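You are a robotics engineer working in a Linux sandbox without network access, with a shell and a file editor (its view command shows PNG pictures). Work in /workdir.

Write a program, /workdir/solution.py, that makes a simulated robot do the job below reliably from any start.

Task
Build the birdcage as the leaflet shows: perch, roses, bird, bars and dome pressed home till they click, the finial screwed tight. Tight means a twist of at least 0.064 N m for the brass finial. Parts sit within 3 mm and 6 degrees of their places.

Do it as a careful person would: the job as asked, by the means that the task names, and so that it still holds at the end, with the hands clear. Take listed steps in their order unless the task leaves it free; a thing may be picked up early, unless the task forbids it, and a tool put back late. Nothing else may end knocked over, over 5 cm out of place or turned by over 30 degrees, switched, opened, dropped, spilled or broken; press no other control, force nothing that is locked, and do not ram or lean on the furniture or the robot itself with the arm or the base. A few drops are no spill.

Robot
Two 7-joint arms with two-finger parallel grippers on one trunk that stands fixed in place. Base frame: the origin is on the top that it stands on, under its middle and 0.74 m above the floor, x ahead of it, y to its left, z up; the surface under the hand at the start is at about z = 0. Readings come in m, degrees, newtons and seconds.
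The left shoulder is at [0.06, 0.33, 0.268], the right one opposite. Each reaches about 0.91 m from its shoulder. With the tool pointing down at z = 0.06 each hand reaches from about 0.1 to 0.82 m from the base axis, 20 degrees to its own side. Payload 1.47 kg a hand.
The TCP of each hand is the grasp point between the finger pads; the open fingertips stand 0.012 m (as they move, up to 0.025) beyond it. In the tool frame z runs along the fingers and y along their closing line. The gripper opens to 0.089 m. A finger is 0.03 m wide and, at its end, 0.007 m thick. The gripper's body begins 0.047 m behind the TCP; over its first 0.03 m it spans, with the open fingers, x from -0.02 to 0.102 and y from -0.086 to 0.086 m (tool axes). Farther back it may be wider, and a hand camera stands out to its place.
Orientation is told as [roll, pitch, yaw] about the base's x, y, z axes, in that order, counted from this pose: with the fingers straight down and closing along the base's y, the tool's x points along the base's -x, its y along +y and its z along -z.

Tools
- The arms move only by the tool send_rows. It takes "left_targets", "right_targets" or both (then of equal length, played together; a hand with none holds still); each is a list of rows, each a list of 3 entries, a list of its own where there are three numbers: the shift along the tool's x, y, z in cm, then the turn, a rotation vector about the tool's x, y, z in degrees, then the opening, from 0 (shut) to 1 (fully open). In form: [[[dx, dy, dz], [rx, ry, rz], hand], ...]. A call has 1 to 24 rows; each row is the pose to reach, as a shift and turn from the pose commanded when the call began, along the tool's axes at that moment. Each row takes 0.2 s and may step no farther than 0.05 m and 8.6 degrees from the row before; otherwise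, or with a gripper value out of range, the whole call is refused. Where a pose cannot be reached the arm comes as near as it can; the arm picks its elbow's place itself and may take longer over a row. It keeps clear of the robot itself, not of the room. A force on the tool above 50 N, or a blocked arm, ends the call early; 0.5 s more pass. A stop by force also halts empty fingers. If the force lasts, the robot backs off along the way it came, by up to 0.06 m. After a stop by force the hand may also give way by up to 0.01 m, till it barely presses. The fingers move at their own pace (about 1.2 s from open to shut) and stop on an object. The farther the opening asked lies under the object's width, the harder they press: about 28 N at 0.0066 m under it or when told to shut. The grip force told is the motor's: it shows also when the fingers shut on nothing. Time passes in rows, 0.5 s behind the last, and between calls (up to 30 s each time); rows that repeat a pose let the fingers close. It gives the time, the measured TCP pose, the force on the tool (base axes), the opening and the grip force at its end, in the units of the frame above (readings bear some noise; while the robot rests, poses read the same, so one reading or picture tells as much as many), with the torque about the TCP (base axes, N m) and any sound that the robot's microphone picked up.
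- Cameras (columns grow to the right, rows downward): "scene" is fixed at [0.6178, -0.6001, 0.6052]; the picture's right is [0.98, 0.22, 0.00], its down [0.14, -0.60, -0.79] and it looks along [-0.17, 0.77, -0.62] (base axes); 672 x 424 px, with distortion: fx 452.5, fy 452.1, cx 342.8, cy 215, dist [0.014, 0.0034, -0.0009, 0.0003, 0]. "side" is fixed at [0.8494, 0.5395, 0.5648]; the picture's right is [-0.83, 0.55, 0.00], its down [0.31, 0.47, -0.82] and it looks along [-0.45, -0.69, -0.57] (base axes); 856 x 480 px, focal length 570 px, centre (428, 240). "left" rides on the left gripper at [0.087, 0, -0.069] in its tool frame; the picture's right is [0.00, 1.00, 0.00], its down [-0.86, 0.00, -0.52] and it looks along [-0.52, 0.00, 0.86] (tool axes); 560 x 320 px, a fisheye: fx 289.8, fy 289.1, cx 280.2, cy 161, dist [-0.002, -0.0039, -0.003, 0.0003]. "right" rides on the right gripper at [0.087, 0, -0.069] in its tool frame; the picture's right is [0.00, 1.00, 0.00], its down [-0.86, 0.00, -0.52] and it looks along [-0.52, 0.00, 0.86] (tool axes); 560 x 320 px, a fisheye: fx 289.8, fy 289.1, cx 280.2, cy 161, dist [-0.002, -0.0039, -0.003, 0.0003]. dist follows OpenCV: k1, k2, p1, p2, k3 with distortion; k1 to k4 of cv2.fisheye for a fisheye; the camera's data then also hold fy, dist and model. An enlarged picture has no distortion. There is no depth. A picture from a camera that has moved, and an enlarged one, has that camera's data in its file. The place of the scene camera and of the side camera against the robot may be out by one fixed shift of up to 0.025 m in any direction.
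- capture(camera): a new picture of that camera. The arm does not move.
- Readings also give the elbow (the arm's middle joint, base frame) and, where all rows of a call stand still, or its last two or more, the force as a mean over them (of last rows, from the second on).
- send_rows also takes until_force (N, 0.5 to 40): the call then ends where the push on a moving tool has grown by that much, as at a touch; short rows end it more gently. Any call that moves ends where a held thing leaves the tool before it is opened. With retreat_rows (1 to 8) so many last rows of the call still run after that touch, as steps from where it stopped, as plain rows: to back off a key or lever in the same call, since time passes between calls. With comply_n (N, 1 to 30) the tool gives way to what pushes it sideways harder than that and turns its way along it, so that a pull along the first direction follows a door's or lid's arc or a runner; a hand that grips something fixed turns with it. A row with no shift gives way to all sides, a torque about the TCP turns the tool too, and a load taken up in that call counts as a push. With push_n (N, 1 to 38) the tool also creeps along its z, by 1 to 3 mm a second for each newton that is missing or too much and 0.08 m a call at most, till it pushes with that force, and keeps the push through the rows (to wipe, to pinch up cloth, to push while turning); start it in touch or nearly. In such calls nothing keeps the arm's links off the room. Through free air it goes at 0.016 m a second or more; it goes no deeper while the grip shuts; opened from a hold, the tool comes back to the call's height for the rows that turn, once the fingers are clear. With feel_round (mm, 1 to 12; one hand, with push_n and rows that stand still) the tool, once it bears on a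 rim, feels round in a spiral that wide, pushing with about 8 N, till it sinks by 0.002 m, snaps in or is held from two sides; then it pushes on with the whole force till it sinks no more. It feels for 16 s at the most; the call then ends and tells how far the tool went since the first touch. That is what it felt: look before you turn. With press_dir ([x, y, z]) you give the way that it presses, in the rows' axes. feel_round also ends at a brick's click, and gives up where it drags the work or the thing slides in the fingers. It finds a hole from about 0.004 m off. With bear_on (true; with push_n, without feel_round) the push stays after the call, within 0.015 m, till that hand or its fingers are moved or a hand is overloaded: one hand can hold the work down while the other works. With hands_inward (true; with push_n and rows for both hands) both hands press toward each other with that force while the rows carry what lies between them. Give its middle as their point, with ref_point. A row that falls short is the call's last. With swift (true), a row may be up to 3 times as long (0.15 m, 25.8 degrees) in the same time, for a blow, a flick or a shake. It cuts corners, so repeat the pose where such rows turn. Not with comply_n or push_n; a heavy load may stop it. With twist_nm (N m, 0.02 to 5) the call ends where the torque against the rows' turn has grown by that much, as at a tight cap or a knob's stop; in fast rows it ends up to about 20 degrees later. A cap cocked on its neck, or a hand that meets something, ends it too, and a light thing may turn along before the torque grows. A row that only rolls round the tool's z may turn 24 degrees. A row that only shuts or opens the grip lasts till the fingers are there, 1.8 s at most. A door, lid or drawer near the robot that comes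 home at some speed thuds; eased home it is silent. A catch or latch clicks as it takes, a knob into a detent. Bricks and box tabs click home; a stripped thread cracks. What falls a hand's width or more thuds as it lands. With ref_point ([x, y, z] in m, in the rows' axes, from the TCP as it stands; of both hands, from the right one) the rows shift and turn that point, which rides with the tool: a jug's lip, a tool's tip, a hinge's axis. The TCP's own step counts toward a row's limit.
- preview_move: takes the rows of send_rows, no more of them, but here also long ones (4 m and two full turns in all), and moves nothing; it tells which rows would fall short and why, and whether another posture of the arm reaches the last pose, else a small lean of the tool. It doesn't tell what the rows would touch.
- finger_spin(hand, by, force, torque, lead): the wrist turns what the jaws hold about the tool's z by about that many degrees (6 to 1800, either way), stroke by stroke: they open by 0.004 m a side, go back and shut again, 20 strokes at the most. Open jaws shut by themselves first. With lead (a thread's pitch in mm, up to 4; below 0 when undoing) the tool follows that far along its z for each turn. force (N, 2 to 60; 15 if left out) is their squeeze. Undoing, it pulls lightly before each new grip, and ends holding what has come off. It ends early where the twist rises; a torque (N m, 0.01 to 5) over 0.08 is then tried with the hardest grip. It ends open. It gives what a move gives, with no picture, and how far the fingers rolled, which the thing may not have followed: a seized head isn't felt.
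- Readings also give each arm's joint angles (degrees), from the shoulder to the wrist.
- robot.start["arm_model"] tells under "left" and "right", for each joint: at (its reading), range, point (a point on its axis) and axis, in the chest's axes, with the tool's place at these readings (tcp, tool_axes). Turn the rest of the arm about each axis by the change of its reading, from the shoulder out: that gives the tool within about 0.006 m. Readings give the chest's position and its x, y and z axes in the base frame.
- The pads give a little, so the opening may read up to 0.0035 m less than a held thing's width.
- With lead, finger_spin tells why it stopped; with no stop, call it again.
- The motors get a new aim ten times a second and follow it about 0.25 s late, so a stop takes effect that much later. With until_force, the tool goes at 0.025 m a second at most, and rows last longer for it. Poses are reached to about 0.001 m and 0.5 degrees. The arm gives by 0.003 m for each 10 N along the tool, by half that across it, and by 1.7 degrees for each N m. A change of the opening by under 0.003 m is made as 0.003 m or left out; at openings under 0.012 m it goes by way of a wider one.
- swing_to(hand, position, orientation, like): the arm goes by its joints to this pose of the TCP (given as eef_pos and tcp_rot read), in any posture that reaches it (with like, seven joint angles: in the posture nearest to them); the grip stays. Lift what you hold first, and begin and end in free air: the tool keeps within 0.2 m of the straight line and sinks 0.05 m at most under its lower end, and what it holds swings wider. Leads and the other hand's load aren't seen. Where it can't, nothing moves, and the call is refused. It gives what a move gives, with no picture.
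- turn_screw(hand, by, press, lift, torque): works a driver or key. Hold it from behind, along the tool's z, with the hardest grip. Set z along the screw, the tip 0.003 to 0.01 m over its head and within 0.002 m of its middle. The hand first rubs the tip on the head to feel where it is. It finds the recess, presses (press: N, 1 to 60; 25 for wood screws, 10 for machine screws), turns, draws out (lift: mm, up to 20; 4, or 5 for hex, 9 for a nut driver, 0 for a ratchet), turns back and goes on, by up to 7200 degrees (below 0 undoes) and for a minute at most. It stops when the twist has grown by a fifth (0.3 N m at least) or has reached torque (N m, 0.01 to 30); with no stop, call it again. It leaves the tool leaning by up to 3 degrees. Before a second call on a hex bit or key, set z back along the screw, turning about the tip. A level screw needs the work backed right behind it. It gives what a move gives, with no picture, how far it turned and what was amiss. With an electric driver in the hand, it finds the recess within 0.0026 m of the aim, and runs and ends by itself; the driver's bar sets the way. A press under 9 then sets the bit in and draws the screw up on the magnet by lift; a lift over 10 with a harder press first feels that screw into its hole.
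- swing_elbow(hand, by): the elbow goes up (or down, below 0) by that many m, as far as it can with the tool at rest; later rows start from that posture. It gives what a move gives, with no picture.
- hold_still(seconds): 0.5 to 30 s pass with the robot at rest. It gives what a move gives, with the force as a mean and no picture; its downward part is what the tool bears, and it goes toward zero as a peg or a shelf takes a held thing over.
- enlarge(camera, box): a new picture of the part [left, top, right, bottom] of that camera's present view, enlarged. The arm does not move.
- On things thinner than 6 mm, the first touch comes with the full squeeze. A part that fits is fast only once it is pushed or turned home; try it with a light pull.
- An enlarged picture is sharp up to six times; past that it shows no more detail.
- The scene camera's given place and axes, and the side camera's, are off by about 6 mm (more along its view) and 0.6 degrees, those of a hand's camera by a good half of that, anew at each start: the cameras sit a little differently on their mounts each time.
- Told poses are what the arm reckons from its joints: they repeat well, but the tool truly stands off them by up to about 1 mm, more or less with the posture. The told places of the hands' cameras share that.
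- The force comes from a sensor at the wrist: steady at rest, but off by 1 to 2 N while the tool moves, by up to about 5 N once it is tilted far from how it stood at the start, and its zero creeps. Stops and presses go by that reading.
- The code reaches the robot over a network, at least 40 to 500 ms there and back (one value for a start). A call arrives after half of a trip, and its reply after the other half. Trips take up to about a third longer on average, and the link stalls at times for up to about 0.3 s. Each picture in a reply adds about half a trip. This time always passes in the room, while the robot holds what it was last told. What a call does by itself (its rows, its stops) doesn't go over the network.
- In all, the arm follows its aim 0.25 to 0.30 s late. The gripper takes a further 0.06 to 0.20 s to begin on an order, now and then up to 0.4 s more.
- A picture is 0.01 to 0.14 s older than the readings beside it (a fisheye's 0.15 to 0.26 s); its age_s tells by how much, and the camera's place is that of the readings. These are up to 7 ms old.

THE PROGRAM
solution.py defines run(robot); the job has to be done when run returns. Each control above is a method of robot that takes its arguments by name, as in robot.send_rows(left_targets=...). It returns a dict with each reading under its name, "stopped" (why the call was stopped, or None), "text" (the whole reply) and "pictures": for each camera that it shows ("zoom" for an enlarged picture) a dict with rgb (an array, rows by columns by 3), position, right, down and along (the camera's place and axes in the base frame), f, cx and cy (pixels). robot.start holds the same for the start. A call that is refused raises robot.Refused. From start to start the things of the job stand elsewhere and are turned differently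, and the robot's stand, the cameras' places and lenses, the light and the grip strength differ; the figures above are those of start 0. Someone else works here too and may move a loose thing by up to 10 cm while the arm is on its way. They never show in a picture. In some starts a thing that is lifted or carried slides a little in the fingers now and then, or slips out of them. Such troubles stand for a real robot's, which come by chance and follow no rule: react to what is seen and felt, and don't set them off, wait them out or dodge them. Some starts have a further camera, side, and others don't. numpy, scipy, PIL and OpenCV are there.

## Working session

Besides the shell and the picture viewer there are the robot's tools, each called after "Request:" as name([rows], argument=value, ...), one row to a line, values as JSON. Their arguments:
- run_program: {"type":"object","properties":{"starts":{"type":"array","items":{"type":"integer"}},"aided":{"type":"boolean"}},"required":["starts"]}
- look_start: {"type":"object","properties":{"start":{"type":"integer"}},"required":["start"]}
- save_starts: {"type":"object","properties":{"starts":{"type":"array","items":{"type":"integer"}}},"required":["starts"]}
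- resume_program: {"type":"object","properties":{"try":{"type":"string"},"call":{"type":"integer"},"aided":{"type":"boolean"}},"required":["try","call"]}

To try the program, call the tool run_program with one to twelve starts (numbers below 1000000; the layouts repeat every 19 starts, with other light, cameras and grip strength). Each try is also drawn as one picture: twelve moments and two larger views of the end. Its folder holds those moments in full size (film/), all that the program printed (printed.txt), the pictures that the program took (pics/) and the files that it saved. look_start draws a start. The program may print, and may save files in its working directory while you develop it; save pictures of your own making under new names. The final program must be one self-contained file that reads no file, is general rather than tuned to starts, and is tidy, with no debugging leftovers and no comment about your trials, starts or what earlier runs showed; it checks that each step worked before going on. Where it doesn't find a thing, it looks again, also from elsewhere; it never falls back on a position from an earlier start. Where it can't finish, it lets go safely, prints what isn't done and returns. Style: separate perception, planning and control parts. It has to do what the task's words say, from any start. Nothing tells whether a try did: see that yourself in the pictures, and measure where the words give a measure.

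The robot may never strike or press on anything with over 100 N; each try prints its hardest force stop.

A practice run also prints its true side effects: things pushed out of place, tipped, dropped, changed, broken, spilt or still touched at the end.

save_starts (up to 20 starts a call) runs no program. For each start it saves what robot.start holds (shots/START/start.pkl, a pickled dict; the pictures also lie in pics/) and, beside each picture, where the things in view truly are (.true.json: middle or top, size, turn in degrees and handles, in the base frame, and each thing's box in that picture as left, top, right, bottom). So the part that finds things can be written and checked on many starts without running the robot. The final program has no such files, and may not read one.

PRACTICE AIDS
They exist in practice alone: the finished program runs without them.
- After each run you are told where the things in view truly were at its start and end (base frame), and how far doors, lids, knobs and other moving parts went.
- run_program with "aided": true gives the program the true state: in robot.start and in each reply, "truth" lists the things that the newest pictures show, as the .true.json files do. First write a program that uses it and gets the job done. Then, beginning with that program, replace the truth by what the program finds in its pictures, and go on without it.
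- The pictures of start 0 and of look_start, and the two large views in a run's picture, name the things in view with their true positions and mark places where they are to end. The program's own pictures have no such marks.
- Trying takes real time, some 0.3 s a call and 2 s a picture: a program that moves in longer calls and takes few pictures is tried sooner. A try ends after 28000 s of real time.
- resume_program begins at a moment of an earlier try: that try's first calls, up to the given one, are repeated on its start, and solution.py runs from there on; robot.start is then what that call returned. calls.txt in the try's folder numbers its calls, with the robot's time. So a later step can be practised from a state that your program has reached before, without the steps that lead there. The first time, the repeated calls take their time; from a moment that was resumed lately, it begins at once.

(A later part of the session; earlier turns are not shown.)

```bash
cd /workdir; cat src/g_job.py
```

```text
# ======================================================================================================
# The job
# ======================================================================================================

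STEPS = [(kind, pose(turn(Z, 90 if kind is bird else 0), np.array(seat) * MM)) for kind, seats in (
    (perch, [ORIGIN]), (rose, ROSE_HOLES), (bird, [41 * Z]), (bar, BAR_HOLES), (ring, [100 * Z]), (dome, [109 * Z]),
    (finial, [171 * Z])) for seat in seats]
PECKS = [ORIGIN] * 2 + [radius * MM * heading(angle) for radius in (0.6, 1.3) for angle in (0, 180, 60, 240, 120, 300)]
OUTLOOKS = (0.43, 0), (0.46, -0.05), (0.38, 0.04)      # the x and the sideways shift of one survey after another
ATTEMPTS = 9
TOUCH = 3.0               # N
HOVER = 25 * MM
STROKE = 270              # degrees of the wrist's roll for one grip on the finial
PITCH = 1 * MM
TIGHT = 0.12              # N m; well above the 0.064 asked for, as the torque reads up to 0.02 off


class Builder:
    def __init__(self, robot):
        self.link = Link(robot)
        self.hands = [Hand(self.link, name) for name in ('left', 'right')]
        self.scene = Scene()
        self.plan = Planner(self.scene, self.hands)
        self.outlooks = itertools.cycle(OUTLOOKS)

    def holder(self):
        return next((hand for hand in self.hands if hand.load), None)

    # Getting about

    def travel(self, hand, tool):
        """Takes a hand to a pose, if need be by way of its resting place."""
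        def went(aim):
            for above, beyond, joints in itertools.islice(self.plan.routes(hand, aim), 8):
                note('route', hand.name, above[:3, 3], beyond[:3, 3], aim[:3, 3], np.degrees(joints).round())
                hand.move(above)
                if hand.swing(beyond, joints):
                    hand.move(aim)
                    return True
            return False

        if tool is None:
            raise Mishap(f'the {hand.name} hand has no room')
        if not (went(tool) or went(self.plan.rest(hand)) and went(tool)):
            raise Mishap(f'the {hand.name} hand has no way to its aim')

    def park(self, hand):
        if np.linalg.norm((hand.pose - self.plan.rest(hand))[:3, 3]) > 0.03:
            self.travel(hand, self.plan.rest(hand))

    def set_fingers(self, hand, opening):
        """Moves the empty fingers, at the hand's resting place if they could touch something where they are."""
        room = self.plan.room_for(hand)
        if min(room.gripper_gap(hand.pose, round(width, 3)) for width in np.linspace(hand.opening, opening, 6)) < 0.01:
            self.park(hand)
        hand.grip(opening)

    def work_with(self, hand, tool):
        self.park(self.plan.other(hand))
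        self.travel(hand, tool)

    # Looking

    def scan(self):
        """For each hand, wide and enlarged views of its half of the table from straight above."""
        views, (x, aside) = {hand: [] for hand in self.hands}, next(self.outlooks)
        for hand, y in itertools.product(self.hands, np.add((0.4, 0.22, 0.07), aside)):
            if not hand.load and hand.asked < FULL_OPENING:
                self.set_fingers(hand, FULL_OPENING)
            self.work_with(hand, camera_aimed(hand, np.array([x, hand.arm.side * y, 0]), 0.37, -Z, hand.arm.side * Y))
            views[hand].append(hand.look())
            views[hand] += [hand.enlarge(hand.lens.size * (column, 0.45), hand.lens.size[0] / 6) for column in (0.37, 0.63)]
        return views

    def calibrate(self, hand):
        """Finds how a hand's camera sits on it, from three views of the plinth between which only the wrist rolls."""
        centre, views = np.r_[self.scene.plinth.place[:2, 3], PLINTH_TOP], []
        self.work_with(hand, fingers_down(centre + 0.22 * Z, 40 * hand.arm.side))
        hand.shift(-0.078 * Z)
        for yaw in (40, 140, 240):
            self.travel(hand, fingers_down(centre + 0.142 * Z, yaw * hand.arm.side))
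            views.append(hand.look_at(centre, 0.14))
        hand.shift(0.078 * Z)
        result = fit(HOLES, pose(axes(Z, self.scene.plinth.place[:3, 0]), centre), views,
                     spread((5, 5, 0.05), (0.2, 0.2, 3)), 12 * MM, camera_leeway=spread(4, 0.5))
        views = [replace(view, camera=view.camera @ result.camera_error) for view in views]
        self.scene.plinth.place = self.scene.cage_turned(result.place, views, 45)
        note('calibrate', hand.name, result.score, result.place[:3, 3], twist_to(np.eye(4), result.camera_error) / spread(1, 1),
             views=views, shape=HOLES, place=self.scene.plinth.place)
        if result.score < 0.7:
            raise Mishap('the plinth is not where it was seen')
        hand.eye, hand.calibrated = hand.eye @ result.camera_error, True
        return result.camera_error

    def survey(self):
        views = self.scan()
        everything = sum(views.values(), [])
        if self.scene.plinth is None:
            self.scene.read_fixtures(everything)
        if not self.scene.read_plinth(everything):
            raise Mishap('the plinth is not to be seen')
        for hand in reversed(self.hands):
            if not hand.calibrated:
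                error = self.calibrate(hand)
                for view in views[hand]:
                    view.camera = view.camera @ error
                self.scene.read_fixtures(everything)
        placed = [thing.kind for thing in self.scene.built + [hand.load for hand in self.hands if hand.load]]
        self.scene.read_things(everything, {kind: kind.count - placed.count(kind) for kind, _ in STEPS},
                               Thing(*STEPS[len(self.scene.built)]))
        self.scene.known = True
        note('survey', scene=self.scene, views=everything)

    def inspect(self, hand, thing, views):
        """Adds the hand's view of a loose thing to the views, and sets the thing's place by them."""
        views.append(hand.look_at(thing.middle, 2 * thing.kind.shape.radius + 0.035))
        self.scene.known = self.scene.refit(thing, views) if len(views) > 1 else self.scene.find_again(thing, views[0])
        note('inspect', thing.kind.name, self.scene.known, thing.score, thing.middle, thing.place[:3, 2],
             views=views, shape=thing.kind.shape, place=thing.place)
        if not self.scene.known:
            raise Mishap(f'the {thing.kind.name} is not where it was seen')

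    def gauge(self, hand):
        """Measures how the load sits in the fingers, from three sides with the other hand's camera."""
        load, watcher, views = hand.load, self.plan.other(hand), []
        if load.kind in (ring, dome):
            views = [hand.look_at(carry(hand.pose, load.middle), 0.15).relative_to(hand.pose)]
            result = fit(load.kind.shape, load.place, views, spread(3, 4), 6 * MM)
        else:
            self.park(watcher)
            watcher.grip(FULL_OPENING)
            point, shown, watching = self.plan.gauging(hand)
            self.work_with(hand, shown[0])
            self.travel(watcher, watching)
            for tool in shown:
                self.travel(hand, tool)
                view = watcher.look_at(carry(hand.pose, load.middle), 2 * load.kind.shape.radius + 0.02)
                views.append(view.behind(gripper_solids(hand.opening), hand.pose).relative_to(hand.pose))
            result = fit_held(load, views)
        note('gauge', load.kind.name, result.score, twist_to(load.place, result.place) / spread(1, 1),
             twist_to(np.eye(4), result.camera_error) / spread(1, 1),
             views=views, shape=load.kind.shape, place=result.place, error=result.camera_error)
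        if result.score < 0.4:
            raise BadGrip(f'the {load.kind.name} is not to be made out in the fingers')
        load.place = result.place

    def sight(self, hand, tool):
        """Looks at the cage from two sides above a pose of the tool, and tells that pose anew by what it sees."""
        before, views, load, host = self.scene.plinth.place, [], hand.load, HOSTS[hand.load.kind]
        for post in self.plan.sighting(hand, shifted(tool, (load.kind.peg + HOVER) * Z)):
            self.work_with(hand, post)
            view = hand.look_at(carry(before, host.middle), 0.15)
            views.append(view.behind(load.kind.shape.solids, hand.pose @ load.place))
        self.scene.known = self.scene.refit_cage(views, host)
        if not self.scene.known:
            raise Mishap('the cage is not where it was seen')
        return self.scene.plinth.place @ inverse(before) @ tool

    # Taking parts

    def reach(self, hand, tool):
        """Comes in along the fingers, stopping at a touch."""
        hand.move(backed(tool, (tool[:3, 3] - hand.aim[:3, 3]) @ tool[:3, 2]))
        if hand.move(backed(tool, 6 * MM), step=4 * MM, until_force=5) or hand.move(tool, step=1.5 * MM, until_force=4):
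            short = (tool[:3, 3] - hand.pose[:3, 3]) @ tool[:3, 2]
            note('reach touched', short / MM, hand.push)
            if short > 2.5 * MM:
                raise Mishap(f'the {hand.name} hand met something on its way in')
            hand.move(backed(tool, short + MM))

    def pick_up(self, kind, goal):
        sequel = self.plan.sequel(kind, goal)
        thing, pick = self.plan.choosing(kind, sequel)
        if thing is None:
            self.scene.known = False
            raise Mishap(f'no {kind.name} is to be seen')
        hand, views = pick.hand if pick else self.hands[int(thing.middle[1] < 0)], []
        self.set_fingers(hand, FULL_OPENING)
        for _ in range(1 if pick and kind is not rose else 2):
            self.work_with(hand, self.plan.viewpoint(hand, thing, unlike=pick.tool if pick and not views else hand.pose))
            self.inspect(hand, thing, views)
        for _ in range(3):
            pick, planned = self.plan.picking(thing, sequel)[1], thing.place
            if pick is None:
                break
            hand = pick.hand
            note('pick', hand.name, pick.grasp.rough or GRASPS[kind].index(pick.grasp), pick.grasp.fits, pick.tool[:3, 3], pick.tool[:3, 2], pick.opening)
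            self.set_fingers(hand, pick.opening)
            self.work_with(hand, backed(pick.tool, STAND_OFF))
            self.inspect(hand, thing, views)
            tool = thing.place @ inverse(planned) @ pick.tool
            if self.plan.still_good(pick, tool, thing):
                self.plan.in_vain.append(tool)
                self.reach(hand, tool)
                hand.grasp(kind, pick.grasp, tool)
                self.plan.in_vain.clear()
                self.scene.loose.remove(thing)
                hand.move(self.plan.withdrawal(hand), step=0.01)
                return hand
        thing.score = 0
        raise Mishap(f'there is no room to take the {kind.name}')

    def hand_over(self, giver, tool, pick):
        taker, kind = pick.hand, giver.load.kind
        self.set_fingers(taker, pick.opening)
        self.work_with(giver, tool)
        self.travel(taker, backed(pick.tool, STAND_OFF))
        planned, views = giver.load.place, []
        for hand, other in ((giver, taker), (taker, giver)):
            view = hand.look_at(carry(giver.pose, giver.load.middle), 2 * kind.shape.radius + 0.025)
            in_front = [] if kind is rose else gripper_solids(other.opening)
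            views.append(view.behind(in_front, other.pose).relative_to(giver.pose))
        result = fit_rose([planned], views) if kind is rose else fit(kind.shape, planned, views, spread(3, 8), 8 * MM)
        note('handover', result.score, twist_to(planned, result.place) / spread(1, 1), views=views, shape=kind.shape,
             place=result.place)
        if result.score < 0.3:
            raise BadGrip(f'the {kind.name} is not to be made out in the fingers')
        tool = giver.pose @ result.place @ inverse(giver.pose @ planned) @ pick.tool
        self.reach(taker, tool)
        taker.grasp(kind, pick.grasp, tool)
        giver.leave(5 * MM, STAND_OFF + 0.02)
        return taker

    def set_down(self, hand, place):
        thing, tool = Thing(hand.load.kind, place), place @ inverse(hand.load.place)
        self.work_with(hand, shifted(tool, 0.03 * Z))
        hand.move(shifted(tool, -3 * MM * Z), step=1.5 * MM, until_force=TOUCH)
        hand.move(shifted(hand.pose, MM * Z))
        hand.leave(4 * MM)
        self.scene.loose.append(thing)

    def take(self, kind, goal):
        """Tells the hand that ends up holding a part of this kind in a way in which it can be fitted."""
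        for _ in range(4):
            hand = self.holder() or self.pick_up(kind, goal)
            if not hand.held_by.fits and not hand.held_by.rough:
                _, meeting = self.plan.handover(hand, kind, hand.load.place, hand.opening)
                hand = self.hand_over(hand, *meeting) if meeting else hand
            if hand.held_by.fits:
                return hand
            _, place = self.plan.setting_down(hand, kind, hand.load.place, hand.opening)
            if place is None:
                raise BadGrip(f'the {kind.name} cannot be set down the way it is held')
            self.set_down(hand, place)
        raise Mishap(f'the {kind.name} cannot be turned upright')

    # Fitting parts

    def enter(self, hand, tool):
        """Lowers the load half way into its seat, trying the spots round about if it lands on the rim."""
        peg = hand.load.kind.peg
        foot = carry(hand.load.place, -peg * Z)
        for peck in PECKS:
            hand.move(shifted(tool, peck + (peg + 3 * MM) * Z), step=8 * MM, rest=1)
            hand.tare()
            hand.move(shifted(tool, peck + (peg - 6.5 * MM) * Z), step=MM, until_force=7)
            depth = peg + tool[2, 3] - hand.pose[2, 3]
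            note('peck', peck / MM, depth / MM, hand.push, (carry(hand.pose, foot) - carry(tool, foot)) / MM)
            if depth > hand.load.kind.entry:
                return
            hand.shift(4 * MM * Z)
        hand.shift(HOVER * Z)
        raise Mishap(f'the {hand.load.kind.name} did not find its seat')

    def snap(self, hand, tool, thing):
        """Presses the load home as this thing and lets go of it; the ring just comes to lie on the bars."""
        kind, self.link.clicked = thing.kind, False
        self.enter(hand, tool)
        with contextlib.suppress(Loss):
            hand.press(kind.force, tool[2, 3] - 5 * MM)
        note('pressed', self.link.clicked, (hand.pose[:3, 3] - tool[:3, 3]) / MM)
        home = hand.pose[2, 3] < tool[2, 3] + 2.5 * MM if kind is ring else self.link.clicked
        if hand.load and not home and kind is not rose:
            hand.move(shifted(tool, (kind.peg + HOVER) * Z), step=3 * MM)
            raise BadGrip(f'the {kind.name} did not go home')
        hand.leave(3 * MM)
        if not home:
            self.tamp(hand, thing)

    def tamp(self, hand, thing):
        """Presses a thing that stands in its seat home with the shut fingers."""
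        known, self.scene.known, tool = self.scene.known, False, self.plan.tamping(hand, thing)
        if tool is not None:
            self.set_fingers(hand, 0)
            self.travel(hand, shifted(tool, STAND_OFF * Z))
            hand.move(shifted(tool, (thing.kind.peg + 3 * MM) * Z), rest=1)
            hand.tare()
            hand.move(tool, step=MM, until_force=TOUCH)
            hand.press(thing.kind.force, tool[2, 3] - 4 * MM)
            note('tamped', self.link.clicked, (hand.pose[:3, 3] - tool[:3, 3]) / MM)
            hand.shift(STAND_OFF * Z, step=0.01)
        if not self.link.clicked:
            raise Mishap(f'the {thing.kind.name} did not go home')
        self.scene.known = known

    def screw(self, hand, tool):
        """Screws the finial down stroke by stroke and tightens it, bearing on it so that the cage doesn't turn along."""
        axis, grasp = carry(tool, hand.load.place[:3, 3]), hand.held_by
        hand.move(shifted(tool, (finial.peg + HOVER) * Z))
        hand.roll(-STROKE / 2 - hand.arm.roll_sense * np.degrees(hand.joints[6]), axis)
        self.enter(hand, shifted(hand.aim, -(finial.peg + HOVER) * Z))
        start, seated = pose(hand.aim[:3, :3], hand.pose[:3, 3]), False
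        axis = carry(start, hand.load.place[:3, 3])
        for stroke in range(1, 13):
            hand.move(shifted(start, (hand.pose[2, 3] - start[2, 3] - 5 * MM) * Z), step=2 * MM)
            if seated and hand.tighten(axis, TIGHT):
                hand.relax()
                hand.leave(3 * MM)
                return
            seated = hand.roll(STROKE - turned_from(start, hand.aim), axis, twist_nm=0.07)
            note('stroke', stroke, seated, hand.push, (hand.pose[:3, 3] - tool[:3, 3]) / MM, np.degrees(hand.joints[6]))
            hand.relax()
            hand.let_go(4 * MM)
            hand.roll(-turned_from(start, hand.aim), axis)
            height = max(start[2, 3] - stroke * STROKE / 360 * PITCH, tool[2, 3]) + MM
            hand.move(shifted(start, (height - start[2, 3]) * Z))
            hand.tare()
            hand.grasp(finial, grasp, hand.aim)
        hand.leave(3 * MM)
        raise Mishap('the finial did not get tight')

    def fit_part(self, kind, seat):
        hand = self.take(kind, self.scene.plinth.place @ seat)
        self.gauge(hand)
        _, tool = self.plan.seating(hand, kind, hand.load.place, self.scene.plinth.place @ seat, hand.opening)
        if tool is None:
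            raise BadGrip(f'there is no room to fit the {kind.name}')
        tool = self.sight(hand, tool)
        note('ready', builder=self)
        if kind is finial:
            self.screw(hand, tool)
        else:
            self.snap(hand, tool, Thing(kind, self.scene.plinth.place @ seat))
        self.scene.built.append(Thing(kind, seat))

    # The job as a whole

    def draw_back(self):
        for hand in self.hands:
            if self.plan.gap_at(hand, hand.pose, self.plan.room_for(hand)) < 0.02:
                hand.aim = hand.pose
                hand.move(backed(hand.pose, STAND_OFF), step=5 * MM, until_force=8)

    def put_down(self, hand):
        """Lowers the load over a free spot, whichever way it sits in the fingers, and lets go of it there."""
        self.scene.known = False
        self.work_with(hand, self.plan.lowering(hand))
        hand.shift((BOARD_HEIGHT + fingertips(hand.opening) + 2 * MM - hand.aim[2, 3]) * Z, step=4 * MM, until_force=TOUCH)
        hand.leave(5 * MM, 0.12)

    def attempt(self, action, *arguments):
        """Tells whether an action worked, and prints what went wrong if it didn't."""
        try:
            action(*arguments)
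        except Mishap as mishap:
            print(f'{mishap}.'.capitalize())
            self.scene.known &= not isinstance(mishap, Loss)
            if action != self.draw_back:
                self.attempt(self.draw_back)
            if isinstance(mishap, BadGrip):
                self.attempt(self.put_down, self.holder())
            return False
        return True

    def next_step(self):
        note('step', len(self.scene.built), builder=self)
        if not self.scene.known:
            self.survey()
            note('step', len(self.scene.built), 'surveyed', builder=self)
        self.fit_part(*STEPS[len(self.scene.built)])

    def build(self):
        failures = 0
        while len(self.scene.built) < len(STEPS) and failures < ATTEMPTS:
            failures = 0 if self.attempt(self.next_step) else failures + 1
            self.scene.known &= failures == 0 or failures % 2 == 1
            if failures % 4 == 3 and self.holder():
                self.attempt(self.put_down, self.holder())
        if self.holder():
            self.attempt(self.put_down, self.holder())
        for hand in self.hands:
            self.attempt(self.park, hand)
        left = [kind.name for kind, _ in STEPS[len(self.scene.built):]]
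        print(f'Not fitted: {", ".join(left)}.' if left else 'The birdcage is built.')


def run(robot):
    Builder(robot).build()
```

```bash
cd /workdir; cat src/e_planning.py
```

```text
# ======================================================================================================
# Planning, part 1: the arms, the room they have, and the ways to hold each part
# ======================================================================================================

NO_WAY = float('inf')
GOOD_ENOUGH = 0.25        # a search doesn't go on for a saving as small as this
ROUGH = 45                # the cost of having to move a part before it can be taken properly
STAND_OFF = 45 * MM       # a hand comes in straight along its fingers from this far
EASY_POSTURES = np.radians([(50, 0, -25, 100, 0, 75, 0), (80, 0, -55, 100, 0, 75, 0), (20, 0, 5, 100, 0, 75, 0)])
LINK_RADIUS = 0.05
REARMOST = -0.13          # the x behind which no link goes: the robot stands with its back to a wall


class Arm:
    """The kinematics of one arm; side is 1 for the left one and -1 for the right one."""

    def __init__(self, model, chest, side):
        self.side = side
        self.zero = np.radians(model['at'])
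        self.low, self.high = np.radians(model['range']).T + np.radians([[6], [-6]])
        self.points, self.axes = carry(chest, model['point']), np.array(model['axis']) @ chest[:3, :3].T
        self.tool = chest @ pose(axes(model['tool_axes'][2], np.array(model['tool_axes'][0])), model['tcp'])
        self.shoulder = self.points[1]
        self.roll_sense = np.sign(self.axes[6] @ self.tool[:3, 2])

    def forward(self, joints):
        """The tool's pose, and a point on each joint's axis and that axis."""
        rotation, shift, points, directions = np.eye(3), ORIGIN, np.zeros((7, 3)), np.zeros((7, 3))
        for index, turned in enumerate(joints - self.zero):
            points[index], directions[index] = rotation @ self.points[index] + shift, rotation @ self.axes[index]
            rotation = rotation @ cv2.Rodrigues(self.axes[index] * turned)[0]
            shift = points[index] - rotation @ self.points[index]
        return pose(rotation, shift) @ self.tool, points, directions

    def solve(self, tool, joints, wrap=False):
        """Joint angles near the given ones that reach this pose, or None; with wrap the wrist may roll right round."""
        for _ in range(40):
            reached, points, directions = self.forward(joints)
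            error = twist_to(reached, tool) * (1, 1, 1, 0.3, 0.3, 0.3)
            size = np.linalg.norm(error)
            if size < 0.3 * MM:
                return joints if self.low[6] <= joints[6] <= self.high[6] else None
            slopes = np.vstack([np.cross(directions, reached[:3, 3] - points).T, 0.3 * directions.T])
            joints = joints + slopes.T @ np.linalg.solve(slopes @ slopes.T + 1e-4 * np.eye(6), error * min(1, 0.15 / size))
            roll = (joints[6] + np.pi) % (2 * np.pi) - np.pi if wrap else joints[6]
            joints = np.r_[np.clip(joints, self.low, self.high)[:6], roll]
        return None

    def rolled_towards(self, tool, joints):
        """These joint angles, with the last one set to bring the tool's x axis nearest to that of the pose."""
        wanted = self.forward(joints)[0][:3, :3].T @ tool[:3, 0]
        return np.r_[joints[:6], joints[6] + self.roll_sense * np.radians(bearing(wanted))]

    def balls(self, joints):
        """The centres of balls that together make up the arm's links."""
        tool, points, directions = self.forward(joints)
        shoulder, wrist = points[1] - self.side * 0.085 * directions[1], points[5] + self.side * 0.045 * directions[5]
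        corners = [shoulder, points[3], wrist, points[5], backed(tool, 0.2)[:3, 3]]
        return np.vstack([np.linspace(a, b, count) for a, b, count in zip(corners, corners[1:], (6, 6, 2, 3))])

    def strain(self, joints):
        room = np.minimum(joints - self.low, self.high - joints)
        return 0.3 * np.sum((joints - EASY_POSTURES[0]) ** 2 * (1, 1, 1, 1, 1, 1, 0.1)) + np.sum(np.maximum(0.3 - room, 0)) * 5


def box_gap(opening, points, most=0.03):
    """The least distance, up to most, between the gripper and points that are told in the tool's frame."""
    points = np.column_stack([points[:, 0], np.abs(points[:, 1]), points[:, 2]])
    for low, high in np.delete(gripper_boxes(opening), np.s_[4:8], axis=0):
        near = points[(points[:, 2] > low[2] - most) & (points[:, 2] < high[2] + most) & (points[:, 1] < high[1] + most)]
        outside = np.maximum(np.maximum(low - near, near - high), 0)
        most = min(most, np.sqrt(np.einsum('ij,ij->i', outside, outside).min(initial=1)))
    return most


def crowding(gap, wanted=12 * MM):
    """The cost of passing this near to something."""
    return max(wanted / gap - 1, 0) if gap > wanted / 16 else NO_WAY


class Room:
    """What a hand has to keep clear of: the surfaces, the leaflet, the things and further points."""

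    def __init__(self, scene, besides=(), further=()):
        self.scene = scene
        foot, low, high = scene.leaflet
        leaflet = block((0, low, 0), (0, high, LEAFLET_HEIGHT), 6 * MM)
        leaflet[:, 0] = np.polyval(foot, leaflet[:, 1]) - leaflet[:, 2] / LEAFLET_SLOPE
        clouds = [thing.cloud for thing in scene.things(*besides)]
        self.cloud = thinned(np.vstack([leaflet, *clouds, *further]), 2.5 * MM)
        self.tree = cKDTree(self.cloud)

    def height(self, points):
        """How far the lowest of these points is above the table or the board."""
        return np.min(points[:, 2] - self.scene.surface(points[:, :2]))

    def floor_gap(self, tool, opening):
        return self.height(carry(tool, np.vstack(gripper_solids(opening))))

    def gripper_gap(self, tool, opening):
        local = carry(inverse(tool), self.cloud)
        return box_gap(opening, local[(local[:, 2] < 0.06) & (np.abs(local[:, 1]) < 0.12) & (np.abs(local[:, 0]) < 0.15)])

    def squeeze(self, tool, *openings):
        """The cost of the tightness in which a gripper comes in to a pose and works there with these openings."""
        if min(self.floor_gap(tool, opening) for opening in openings) < 1.2 * MM:
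            return NO_WAY
        cost = crowding(self.gripper_gap(tool, max(openings)))
        for distance in (0.02, STAND_OFF) if cost < NO_WAY else ():
            cost = max(cost, crowding(self.gripper_gap(backed(tool, distance), max(openings))))
        return cost

    def gap(self, points, most=0.1):
        return min(self.tree.query(points, distance_upper_bound=most)[0].min(), most)

    def links_gap(self, arm, joints):
        balls = arm.balls(joints)
        return min(self.gap(balls), self.height(balls), balls[:, 0].min() - REARMOST) - LINK_RADIUS

    def sight_cost(self, point, camera):
        """The cost of the things that stand in the way of looking at a point."""
        way = np.linspace(point, camera, 40)
        return 3 * max(0.0, 1 - self.gap(way[way[:, 2] > point[2] + 0.018]) / 0.012)


@dataclass(frozen=True, eq=False)
class Grasp:
    tool: np.ndarray      # the tool's pose in the frame of the part
    width: float
    cost: float
    fits: bool            # whether the part can be fitted when it is held so
    rough: bool = False   # whether it is only good for moving the part to a free spot


def pinches(point, approach, closing, width, overlaps, offsets=(0,), cost=0.0, fits=False):
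    """Grasps with the fingertips so many mm past a point and the fingers' middle so many mm beside it.

    The first overlap and the first offset are the best ones. The camera may be on either side.
    """
    approach = unit(approach)
    across = unit(np.cross(closing, approach))
    for (i, overlap), (j, offset), side in itertools.product(enumerate(overlaps), enumerate(offsets), (1, -1)):
        centre = (np.array(point) + overlap * approach + offset * across) * MM - fingertips(width * MM) * approach
        yield Grasp(pose(axes(approach, side * across), centre), width * MM, cost + 0.5 * i + 0.4 * j, fits)


def leaning(point, width, overlaps, offsets, leans, cost=0.0):
    """Grasps across a part's z axis from its +x side, leaning by these angles towards its top."""
    return [grasp for lean in leans
            for grasp in pinches(point, turn(Y, -lean) @ -X, Y, width, overlaps, offsets, cost + abs(lean) / 40)]


def rolled(grasps, angles):
    return [replace(grasp, tool=pose(turn(Z, angle)) @ grasp.tool) for grasp in grasps for angle in angles]


TAIL = turn(Y, -32)
GRASPS = {
    perch: [*pinches((0, 0, 37), -Z, Y, 14, (14,), (0, 6), fits=True),
            *leaning((0, 0, 1.4), 18, (6, 3.5), (-6, 0, -11, 6, 11), (0, 15, -15, 30, -30)),
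            *leaning((0, 0, -5), 8, (6, 4), (-12,), (0,), cost=2)],
    rose: [*pinches((0, 0, 6), -Z, Y, 31.7, (7, 6), (0, 4, 7, 9), fits=True),
           *(grasp for lean, offsets in ((8, (0, 5, -5, 9)), (16, (5, 9)))
             for grasp in pinches((0, 0, 6), turn(Y, lean) @ -Z, Y, 31.7, (7,), offsets, lean / 8, True)),
           *pinches((0, 0, 6), -Z, Y, 31.7, (4.3,), (0, 4, 7), 15, True),
           *pinches((0, 0, -6), Z, Y, 3.8, (5,), (0, 6, 11))],
    bird: [*pinches((3, 0, 14.5), -Z, Y, 22, (5.5,), (0, -6, 6), fits=True),
           *rolled(leaning((0, 0, -5), 3.8, (7, 4), (-12.3,), (0,)), range(0, 360, 15)),
           *(grasp for side in (1, -1) for lean in (0, 20, -20) for grasp in pinches(
               (20, 0, 20) + 6 * TAIL[:, 0], TAIL @ turn(Z, lean) @ (side * Y), side * TAIL[:, 2], 4, (5,), (-12.5,), 3))],
    bar: [*pinches((0, 0, 96), -Z, Y, 12, (10,), fits=True),
          *(grasp for z, width, outward, cost in ((48, 6, 0, 0), (35, 6, 0, 0.4), (60, 6, 0, 0.8), (70, 6, 0, 1.2),
                                                  (24, 6, 0, 1.2), (2, 10, -9, 4), (96, 12, 9, 4))
            for lean, overlap, offset, extra in ((0, 3.5, outward, 0), (0, 2, outward, 6), (20, 2, -10.5, 5), (-20, 2, 10.5, 5),
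                                                 (35, 2.3, -12.6, 5), (-35, 2.3, 12.6, 5))
            for grasp in leaning((0, 0, z), width, (overlap,), (offset,), (lean,), cost + extra))],
    ring: [*pinches((50.6, 0, 4.5), -Z, X, 19.8, (3.5,), fits=True)],
    dome: [*pinches((0, 0, 56), -Z, Y, 22, (5,), (0, 6), fits=True)],
    finial: [*pinches((0, 0, 7.5), -Z, Y, 24, (3.5,), fits=True),
             *leaning((0, 0, 7.5), 24, (4,), (0, 8, -8), range(-75, 76, 15))],
}


def rough_grasps(thing):
    """Pinches from all sides in which the pads meet a thing at points that lie about opposite each other."""
    height = thing.middle[2] - thing.cloud[:, 2].min()
    for yaw, lean in itertools.product(range(0, 360, 15), (0, 15, -15, 30, -30, 45, 60)):
        frame = pose(turn(Z, yaw) @ turn(Y, lean) @ FINGERS_DOWN, thing.middle)
        cloud, rise = carry(inverse(frame), thing.cloud), frame[2, 0]
        offsets = np.arange(cloud[:, 0].min() - 9 * MM, cloud[:, 0].max() + 12 * MM, 6 * MM)
        for offset, clearance in itertools.product(offsets, (1.6 * MM, 6 * MM, 13 * MM)):
            tips = (height - clearance + offset * rise - 16 * MM * abs(rise)) / -frame[2, 2]
            pinched = cloud[(np.abs(cloud[:, 0] - offset) < 15 * MM) & (cloud[:, 2] < tips)]
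            if len(pinched) < 10:
                continue
            low, high = pinched[:, 1].min(), pinched[:, 1].max()
            touches = np.array([pinched[np.abs(pinched[:, 1] - side) < 0.5 * MM].mean(0) for side in (low, high)])
            askew = np.linalg.norm((touches[1] - touches[0])[::2]) / (high - low + 4 * MM)
            inside = min(tips - touches[:, 2].max(), 15 * MM - np.abs(touches[:, 0] - offset).max())
            if high - low < 0.07 and askew < 0.4 and inside > 1.5 * MM:
                tool = frame @ pose(position=(offset, (low + high) / 2, tips - fingertips(high - low)))
                cost = ROUGH + 15 * askew + 15 * MM / inside + 100 * abs(touches[:, 0].mean())
                cost += 20 * (thing.kind is rose and high - low < 0.027)      # its petals hold only across the rim
                yield Grasp(inverse(thing.place) @ tool, round(high - low, 3), cost, False, True)


# ======================================================================================================
# Planning, part 2: choosing hands, grasps, places and routes
# ======================================================================================================

@dataclass
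class Pick:
    hand: 'Hand'
    grasp: Grasp
    tool: np.ndarray
    opening: float        # of the fingers while they come in


def cheapest(options, *further):
    """The least cost among (cost, option) pairs and its option, or None. Further costs are added as they are needed."""
    queue = [(cost, index, 0, option) for index, (cost, option) in enumerate(options) if cost < NO_WAY]
    heapq.heapify(queue)
    while queue:
        cost, index, done, option = heapq.heappop(queue)
        if done == len(further):
            return cost + done * GOOD_ENOUGH, option
        cost += further[done](option) - GOOD_ENOUGH
        if cost < NO_WAY:
            heapq.heappush(queue, (cost, index, done + 1, option))
    return NO_WAY, None


def tilt_cost(tool):
    return (angle_between(tool[:3, 2], -Z) / 30) ** 2


def camera_aimed(hand, point, distance, along, fingers):
    """The tool pose at which a hand's camera looks along a direction at a point, with the fingers to one side."""
    down = axes(along, fingers)[:, 0]
    return pose(axes(along, np.cross(down, along)), point - distance * unit(along)) @ inverse(hand.eye)


@functools.lru_cache(maxsize=None)
def meeting_spots(side):
    """Costs and poses for a handover: z points from the giver to the taker, x halfway between their fingers."""
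    return [(5 * height + (abs(yaw) + abs(lean)) / 60, pose(turn(Z, yaw) @ turn(Y, lean) @ axes(-side * Y, -Z), (0.46, 0, height)))
            for height, yaw, lean in itertools.product((0.1, 0.17, 0.28), (0, 30, -30), (0, -25))]


class Planner:
    def __init__(self, scene, hands):
        self.scene, self.hands = scene, hands
        self.in_vain = []     # the poses from which parts were to be taken and were not

    def other(self, hand):
        return self.hands[self.hands[0] is hand]

    def rest(self, hand):
        side = hand.arm.side
        return fingers_down((0.42, self.scene.board[0][1, 3] + 0.42 * side, 0.3), 120 * side)

    def room_for(self, hand):
        """The room that a hand has, with the other one where it now is."""
        other = self.other(hand)
        links = other.arm.balls(other.joints)[6:, None] + ellipsoid(ORIGIN, LINK_RADIUS, count=60)
        further = [links.reshape(-1, 3), carry(other.pose, np.vstack(gripper_solids(other.opening)))]
        if other.load:
            further.append(carry(other.pose, other.load.cloud))
        return Room(self.scene, further=further)

    def posture(self, hand, tool, room):
        """The cost of reaching a pose and the joint angles for it."""
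        best = NO_WAY, None
        for easy in EASY_POSTURES:
            joints = hand.arm.solve(tool, hand.arm.rolled_towards(tool, easy), wrap=True)
            if joints is not None:
                cramp = crowding(room.links_gap(hand.arm, joints), 15 * MM)
                best = min(best, (hand.arm.strain(joints) + cramp, joints), key=lambda pair: pair[0])
                if cramp == 0:
                    break
        return best

    def stance(self, hand, tool, room, watched=None):
        """The cost of the posture in which a hand comes in to a pose, with a point in sight."""
        strain, joints = self.posture(hand, backed(tool, STAND_OFF), room)
        if joints is None or hand.arm.solve(tool, joints) is None:
            return NO_WAY
        return strain + (0 if watched is None else room.sight_cost(watched, (backed(tool, STAND_OFF) @ hand.eye)[:3, 3]))

    def viewpoint(self, hand, thing, unlike=None):
        """A pose from which a hand's camera sees a thing well, from another side than from the pose unlike."""
        room, point = Room(self.scene, [thing]), thing.middle
        options = [(2 * rise + (0 if unlike is None else 3 * max(0, heading(yaw) @ -unlike[:3, 0] - 0.2)),
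                    fingers_down((*point[:2], thing.cloud[:, 2].max() + rise), yaw))
                   for rise in (0.11, 0.16, 0.23) for yaw in range(0, 360, 30)]
        return cheapest(options, lambda tool: room.sight_cost(point, (tool @ hand.eye)[:3, 3]),
                        lambda tool: crowding(room.gripper_gap(tool, hand.opening), 0.03),
                        lambda tool: self.posture(hand, tool, room)[0])[1]

    def seating(self, hand, kind, grip, goal, width):
        """The cost of fitting a part that has the pose grip in a hand, and the tool's pose for it."""
        room, tools = Room(self.scene, [plinth]), [place @ inverse(grip) for place in kind.alike(goal)]
        clearance = carry(tools[0], np.vstack(gripper_solids(width)))[:, 2].min() - PLINTH_TOP
        return cheapest([(tilt_cost(tool) + crowding(clearance + kind.peg - kind.entry, 6 * MM), tool) for tool in tools],
                        lambda tool: room.squeeze(tool, width + 6 * MM), lambda tool: self.stance(hand, tool, room, goal[:3, 3]))

    def picking(self, thing, sequel):
        """The least cost of picking a thing up and going on from there, and the Pick for it."""
        best = self.best_pick(thing, thing.kind.alike(thing.place), GRASPS[thing.kind], sequel)
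        if best[0] > ROUGH + 15 and thing.kind is not bar:
            return min(best, self.best_pick(thing, [thing.place], rough_grasps(thing), lambda *_: 0), key=lambda pair: pair[0])
        return best

    def best_pick(self, thing, places, grasps, sequel):
        room, options = Room(self.scene, [thing]), []
        for place, grasp in itertools.product(places, grasps):
            tool = place @ grasp.tool
            if tool[2, 2] < -0.3:
                cost = grasp.cost + tilt_cost(tool) + 8 * tool[2, 1] ** 2 + (0 if grasp.fits else 12)
                cost += 4 * sum(np.linalg.norm(twist_to(tried, tool) / spread(10, 25)) < 1 for tried in self.in_vain)
                options += [(cost + extra + max(0, -8 * hand.arm.side * tool[1, 3]),
                             Pick(hand, grasp, tool, round(grasp.width + 2 * slack * MM, 4)))
                            for hand in self.hands for slack, extra in ((6, 0), (4, 0.5), (2.5, 1.5))]
        return cheapest(options, lambda pick: room.squeeze(pick.tool, pick.grasp.width, pick.opening),
                        lambda pick: self.stance(pick.hand, pick.tool, room, thing.middle),
                        lambda pick: sequel(pick.hand, pick.grasp))

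    def sequel(self, kind, goal):
        """A function that tells the cost of getting a part to its goal once a hand holds it by a grasp."""
        @functools.lru_cache(maxsize=None)
        def cost_of(hand, grasp):
            grip = inverse(grasp.tool)
            if grasp.fits:
                return self.seating(hand, kind, grip, goal, grasp.width)[0]
            cost = self.handover(hand, kind, grip, grasp.width)[0] / 3
            return cost if cost < NO_WAY else 20 + self.setting_down(hand, kind, grip, grasp.width)[0]

        return cost_of

    def choosing(self, kind, sequel):
        """Of the loose things of a kind, the one that is in the way or else easiest to take, and the Pick for it if there is one."""
        things = self.scene.of_kind(kind)
        in_the_way = [thing for thing in things if thing.score > SURE and self.scene.on_plinth(thing.cloud[:, :2]).any()]
        picks = [(*self.picking(thing, sequel), thing) for thing in in_the_way or things]
        _, pick, thing = min(picks, default=(NO_WAY, None, None),
                             key=lambda option: min(option[0], 99) - 5 * option[2].score + 50 * (option[2].score < SURE))
        return thing, pick

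    def still_good(self, pick, tool, thing):
        """Whether a Pick can be made with the tool at this pose in place of the planned one."""
        return (np.linalg.norm(twist_to(pick.tool, tool) / spread(8, 16)) < 1
                and Room(self.scene, [thing]).squeeze(shifted(tool, 1.5 * MM * Z), pick.grasp.width, pick.opening) < NO_WAY)

    def withdrawal(self, hand):
        """The pose to which a hand draws back with what it has just grasped: along its fingers, or else out sideways."""
        room = Room(self.scene)
        ways = [-STAND_OFF * hand.aim[:3, 2]] + [length * (heading(yaw) + 0.2 * Z) for length in (0.04, 0.09) for yaw in range(0, 360, 10)]

        def rubbing(way):
            path = [*np.linspace(8 * MM * unit(way), way, 12), *(way + np.outer(np.linspace(0.01, 0.12, 8), Z))]
            gaps = np.array([self.gap_at(hand, shifted(hand.aim, shift), room) for shift in path])
            return np.sum(np.maximum(1 - gaps / (3 * MM), 0))

        return shifted(hand.aim, cheapest([(min(index, 1), way) for index, way in enumerate(ways)], rubbing)[1])

    def sighting(self, hand, tool):
        """Two poses from which a hand's camera sees the cage from different sides, the last being the given one."""
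        room = Room(self.scene)
        pivot = pose(position=carry(tool, hand.load.place[:3, 3]))
        options = [(abs(abs(roll) - 90) / 30 + 30 * lift, shifted(pivot, lift * Z) @ pose(turn(Z, roll)) @ inverse(pivot) @ tool)
                   for roll in (90, -90, 60, -60, 120, -120) for lift in (0, 0.03, 0.07)]
        _, other = cheapest(options, lambda post: crowding(self.gap_at(hand, post, room), 0.02) + self.posture(hand, post, room)[0])
        return [other, tool]

    def handover(self, giver, kind, grip, opening):
        """The cost of handing a part over, and the giver's pose for it and the other hand's Pick."""
        taker, room, options = self.other(giver), Room(self.scene), []
        giver_cloud = np.vstack(gripper_solids(opening))
        for place, grasp in itertools.product(kind.alike(grip, 45), [grasp for grasp in GRASPS[kind] if grasp.fits]):
            local, spread_to = place @ grasp.tool, round(grasp.width + 12 * MM, 4)
            cramp = crowding(box_gap(spread_to, carry(inverse(local), giver_cloud), 6 * MM), 6 * MM)
            if cramp < NO_WAY:
                meeting = inverse(pose(axes(Z - local[:3, 2], Z + local[:3, 2] + X / 100), place[:3, 3]))
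                for cost, spot in meeting_spots(giver.arm.side):
                    options.append((grasp.cost + cramp + cost, (spot @ meeting, Pick(taker, grasp, spot @ meeting @ local, spread_to))))
        return cheapest(options, lambda option: crowding(room.gap(carry(option[0] @ grip, kind.shape.cloud)), 0.03),
                        lambda option: room.squeeze(option[0], opening + 12 * MM) + room.squeeze(option[1].tool, option[1].opening),
                        lambda option: self.stance(giver, option[0], room) + self.stance(taker, option[1].tool, room))

    def free_spots(self, room, count=6):
        """The places on the board that lie farthest from everything."""
        spots = cells_of(TABLE)[::5, ::5].reshape(-1, 2)
        spots = spots[(self.scene.beyond_board(spots) < -0.04) & (np.abs(spots[:, 1]) < 0.3)]
        free = room.tree.query(np.insert(spots, 2, 0.03, axis=1))[0] + 0.1 * spots[:, 0]
        for _ in range(count):
            spot = spots[np.argmax(free)]
            free[np.linalg.norm(spots - spot, axis=1) < 0.08] = 0
            yield np.r_[spot, BOARD_HEIGHT]

    def setting_down(self, hand, kind, grip, opening):
        """The cost of setting a part down in a free spot, upright if may be (the bird with its peg up), and its pose there."""
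        room, options, handy = Room(self.scene), [], -Z if kind is bird else Z
        for spot, (up, lift) in itertools.product(self.free_spots(room), kind.rests):
            rest = resting(kind, up, 0)
            for place in kind.alike(rest) if lift == 0 else ():
                for yaw in range(0, 360, 30) if (place @ inverse(grip))[2, 2] < -0.3 and abs(up[2]) < 1 else (0,):
                    there = pose(turn(Z, yaw), spot) @ place
                    options.append((angle_between(up, handy) / 5 + tilt_cost(there @ inverse(grip)), there))

        def regrasp_cost(place):
            return NO_WAY if self.best_pick(Thing(kind, place), kind.alike(place), GRASPS[kind], lambda *_: 0)[1] is None else 0

        return cheapest(options, lambda place: room.squeeze(shifted(place @ inverse(grip), 4 * MM * Z), opening, opening + 8 * MM),
                        lambda place: self.stance(hand, place @ inverse(grip), room), regrasp_cost)

    def lowering(self, hand):
        """A pose over a free spot from which a hand can go straight down till its load touches."""
        room = Room(self.scene)
        options = [(rank + abs(yaw - 130) / 100, fingers_down(spot + 0.2 * Z, yaw * hand.arm.side))
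                   for rank, spot in enumerate(self.free_spots(room)) for yaw in range(-50, 310, 30)]
        return cheapest(options, lambda tool: room.squeeze(shifted(tool, -0.17 * Z), hand.opening + 10 * MM),
                        lambda tool: self.posture(hand, tool, room)[0] + self.stance(hand, shifted(tool, -0.17 * Z), room))[1]

    def tamping(self, hand, thing):
        """The pose at which a hand's shut fingers bear on the top of a fitted thing."""
        over = fingers_down((thing.kind.shape.cloud[:, 2].max() + fingertips(0)) * Z, 0)
        return self.seating(hand, thing.kind, inverse(over), thing.place, 0)[1]

    def gauging(self, hand):
        """Three poses in which a hand shows the foot of its load to the other one's camera, and that hand's pose."""
        room, watcher, side = Room(self.scene), self.other(hand), hand.arm.side
        foot = carry(hand.load.place, -hand.load.kind.peg / 2 * Z)
        options = []
        for x, y, height, yaw in itertools.product((0.47, 0.52, 0.42), (0, 0.08, -0.08), (0.09, 0.15, 0.24, 0.3), (0, 20, -20)):
            point, lean = np.array([x, y, height]), turn(Z, yaw) @ turn(X, -25 * side)
            shown = [pose(lean @ turn(Z, side * roll) @ FINGERS_DOWN, point) @ pose(position=-foot[2] * Z) for roll in (40, 140, 240)]
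            options.append((4 * height + 3 * abs(y) + abs(yaw) / 60,
                            (point, shown, camera_aimed(watcher, point, 0.2, lean @ (side * Y), Z))))

        def view_cost(option):
            point, along = option[0], (option[2] @ watcher.eye)[:3, 2]
            behind = np.linspace(point - 0.2 * along, point + along * (point[2] - BOARD_HEIGHT) / -along[2], 50)
            return min(crowding(room.gap(behind), 0.025), 2) + crowding(room.gap(point[None]), 0.04)

        def poses(option):
            return [(watcher, option[2])] + [(hand, tool) for tool in option[1]]

        return cheapest(options, view_cost,
                        lambda option: sum(crowding(room.gripper_gap(tool, who.opening), 0.025) for who, tool in poses(option)),
                        lambda option: sum(self.posture(who, tool, room)[0] for who, tool in poses(option)) / 2)[1]

    def gap_at(self, hand, tool, room):
        """The least gap round a hand and its load at a pose."""
        gaps = [room.gripper_gap(tool, hand.opening), room.floor_gap(tool, hand.opening)]
        if hand.load:
            cloud = carry(tool, hand.load.cloud)
            gaps += [room.gap(cloud, 0.03), room.height(cloud)]
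        return min(gaps)

    def passable(self, hand, start, end, room):
        """Whether the arm, the gripper and the load keep clear of everything on a swing between two postures.

        The tool may go as even turns of the joints take it, in a straight line, or anywhere between the two.
        """
        count = int(np.abs((end - start) * (3, 3, 3, 3, 2, 2, 1)).max() / 0.1) + 2
        first, last = (hand.arm.forward(joints)[0][:3, 3] for joints in (start, end))
        for joints, straight in zip(np.linspace(start, end, count), np.linspace(first, last, count)):
            tool = hand.arm.forward(joints)[0]
            aside = straight - tool[:3, 3]
            shifts = np.linspace(ORIGIN, aside, int(np.linalg.norm(aside) / 0.02 + 1.8))
            margin = 15 * MM + 0.1 * min(np.linalg.norm(straight - first), np.linalg.norm(straight - last), 0.1)
            if room.links_gap(hand.arm, joints) < MM or any(self.gap_at(hand, shifted(tool, shift), room) < margin
                                                            for shift in shifts):
                return False
        return True

    def lifts(self, hand, tool, room):
        """The heights above a pose to and from which a hand can go straight."""
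        least = min(self.gap_at(hand, tool, room), 8 * MM) - MM
        free = itertools.takewhile(lambda lift: self.gap_at(hand, shifted(tool, lift * Z), room) > least,
                                   np.arange(17) * 15 * MM)
        return list(free)[::3]

    def routes(self, hand, tool):
        """Ways to a pose, shortest first: a pose straight above the hand, one above the aim, and a posture for that."""
        room, here = self.room_for(hand), hand.aim
        starts = {rise: hand.arm.solve(shifted(here, rise * Z), hand.joints) for rise in self.lifts(hand, here, room)}
        ends = {drop: self.posture(hand, shifted(tool, drop * Z), room)[1] for drop in self.lifts(hand, tool, room)}
        for rise, drop in sorted(itertools.product(starts, ends), key=sum):
            start, end = starts[rise], ends[drop]
            if start is not None and end is not None and self.passable(hand, start, end, room):
                yield shifted(here, rise * Z), shifted(tool, drop * Z), end
```

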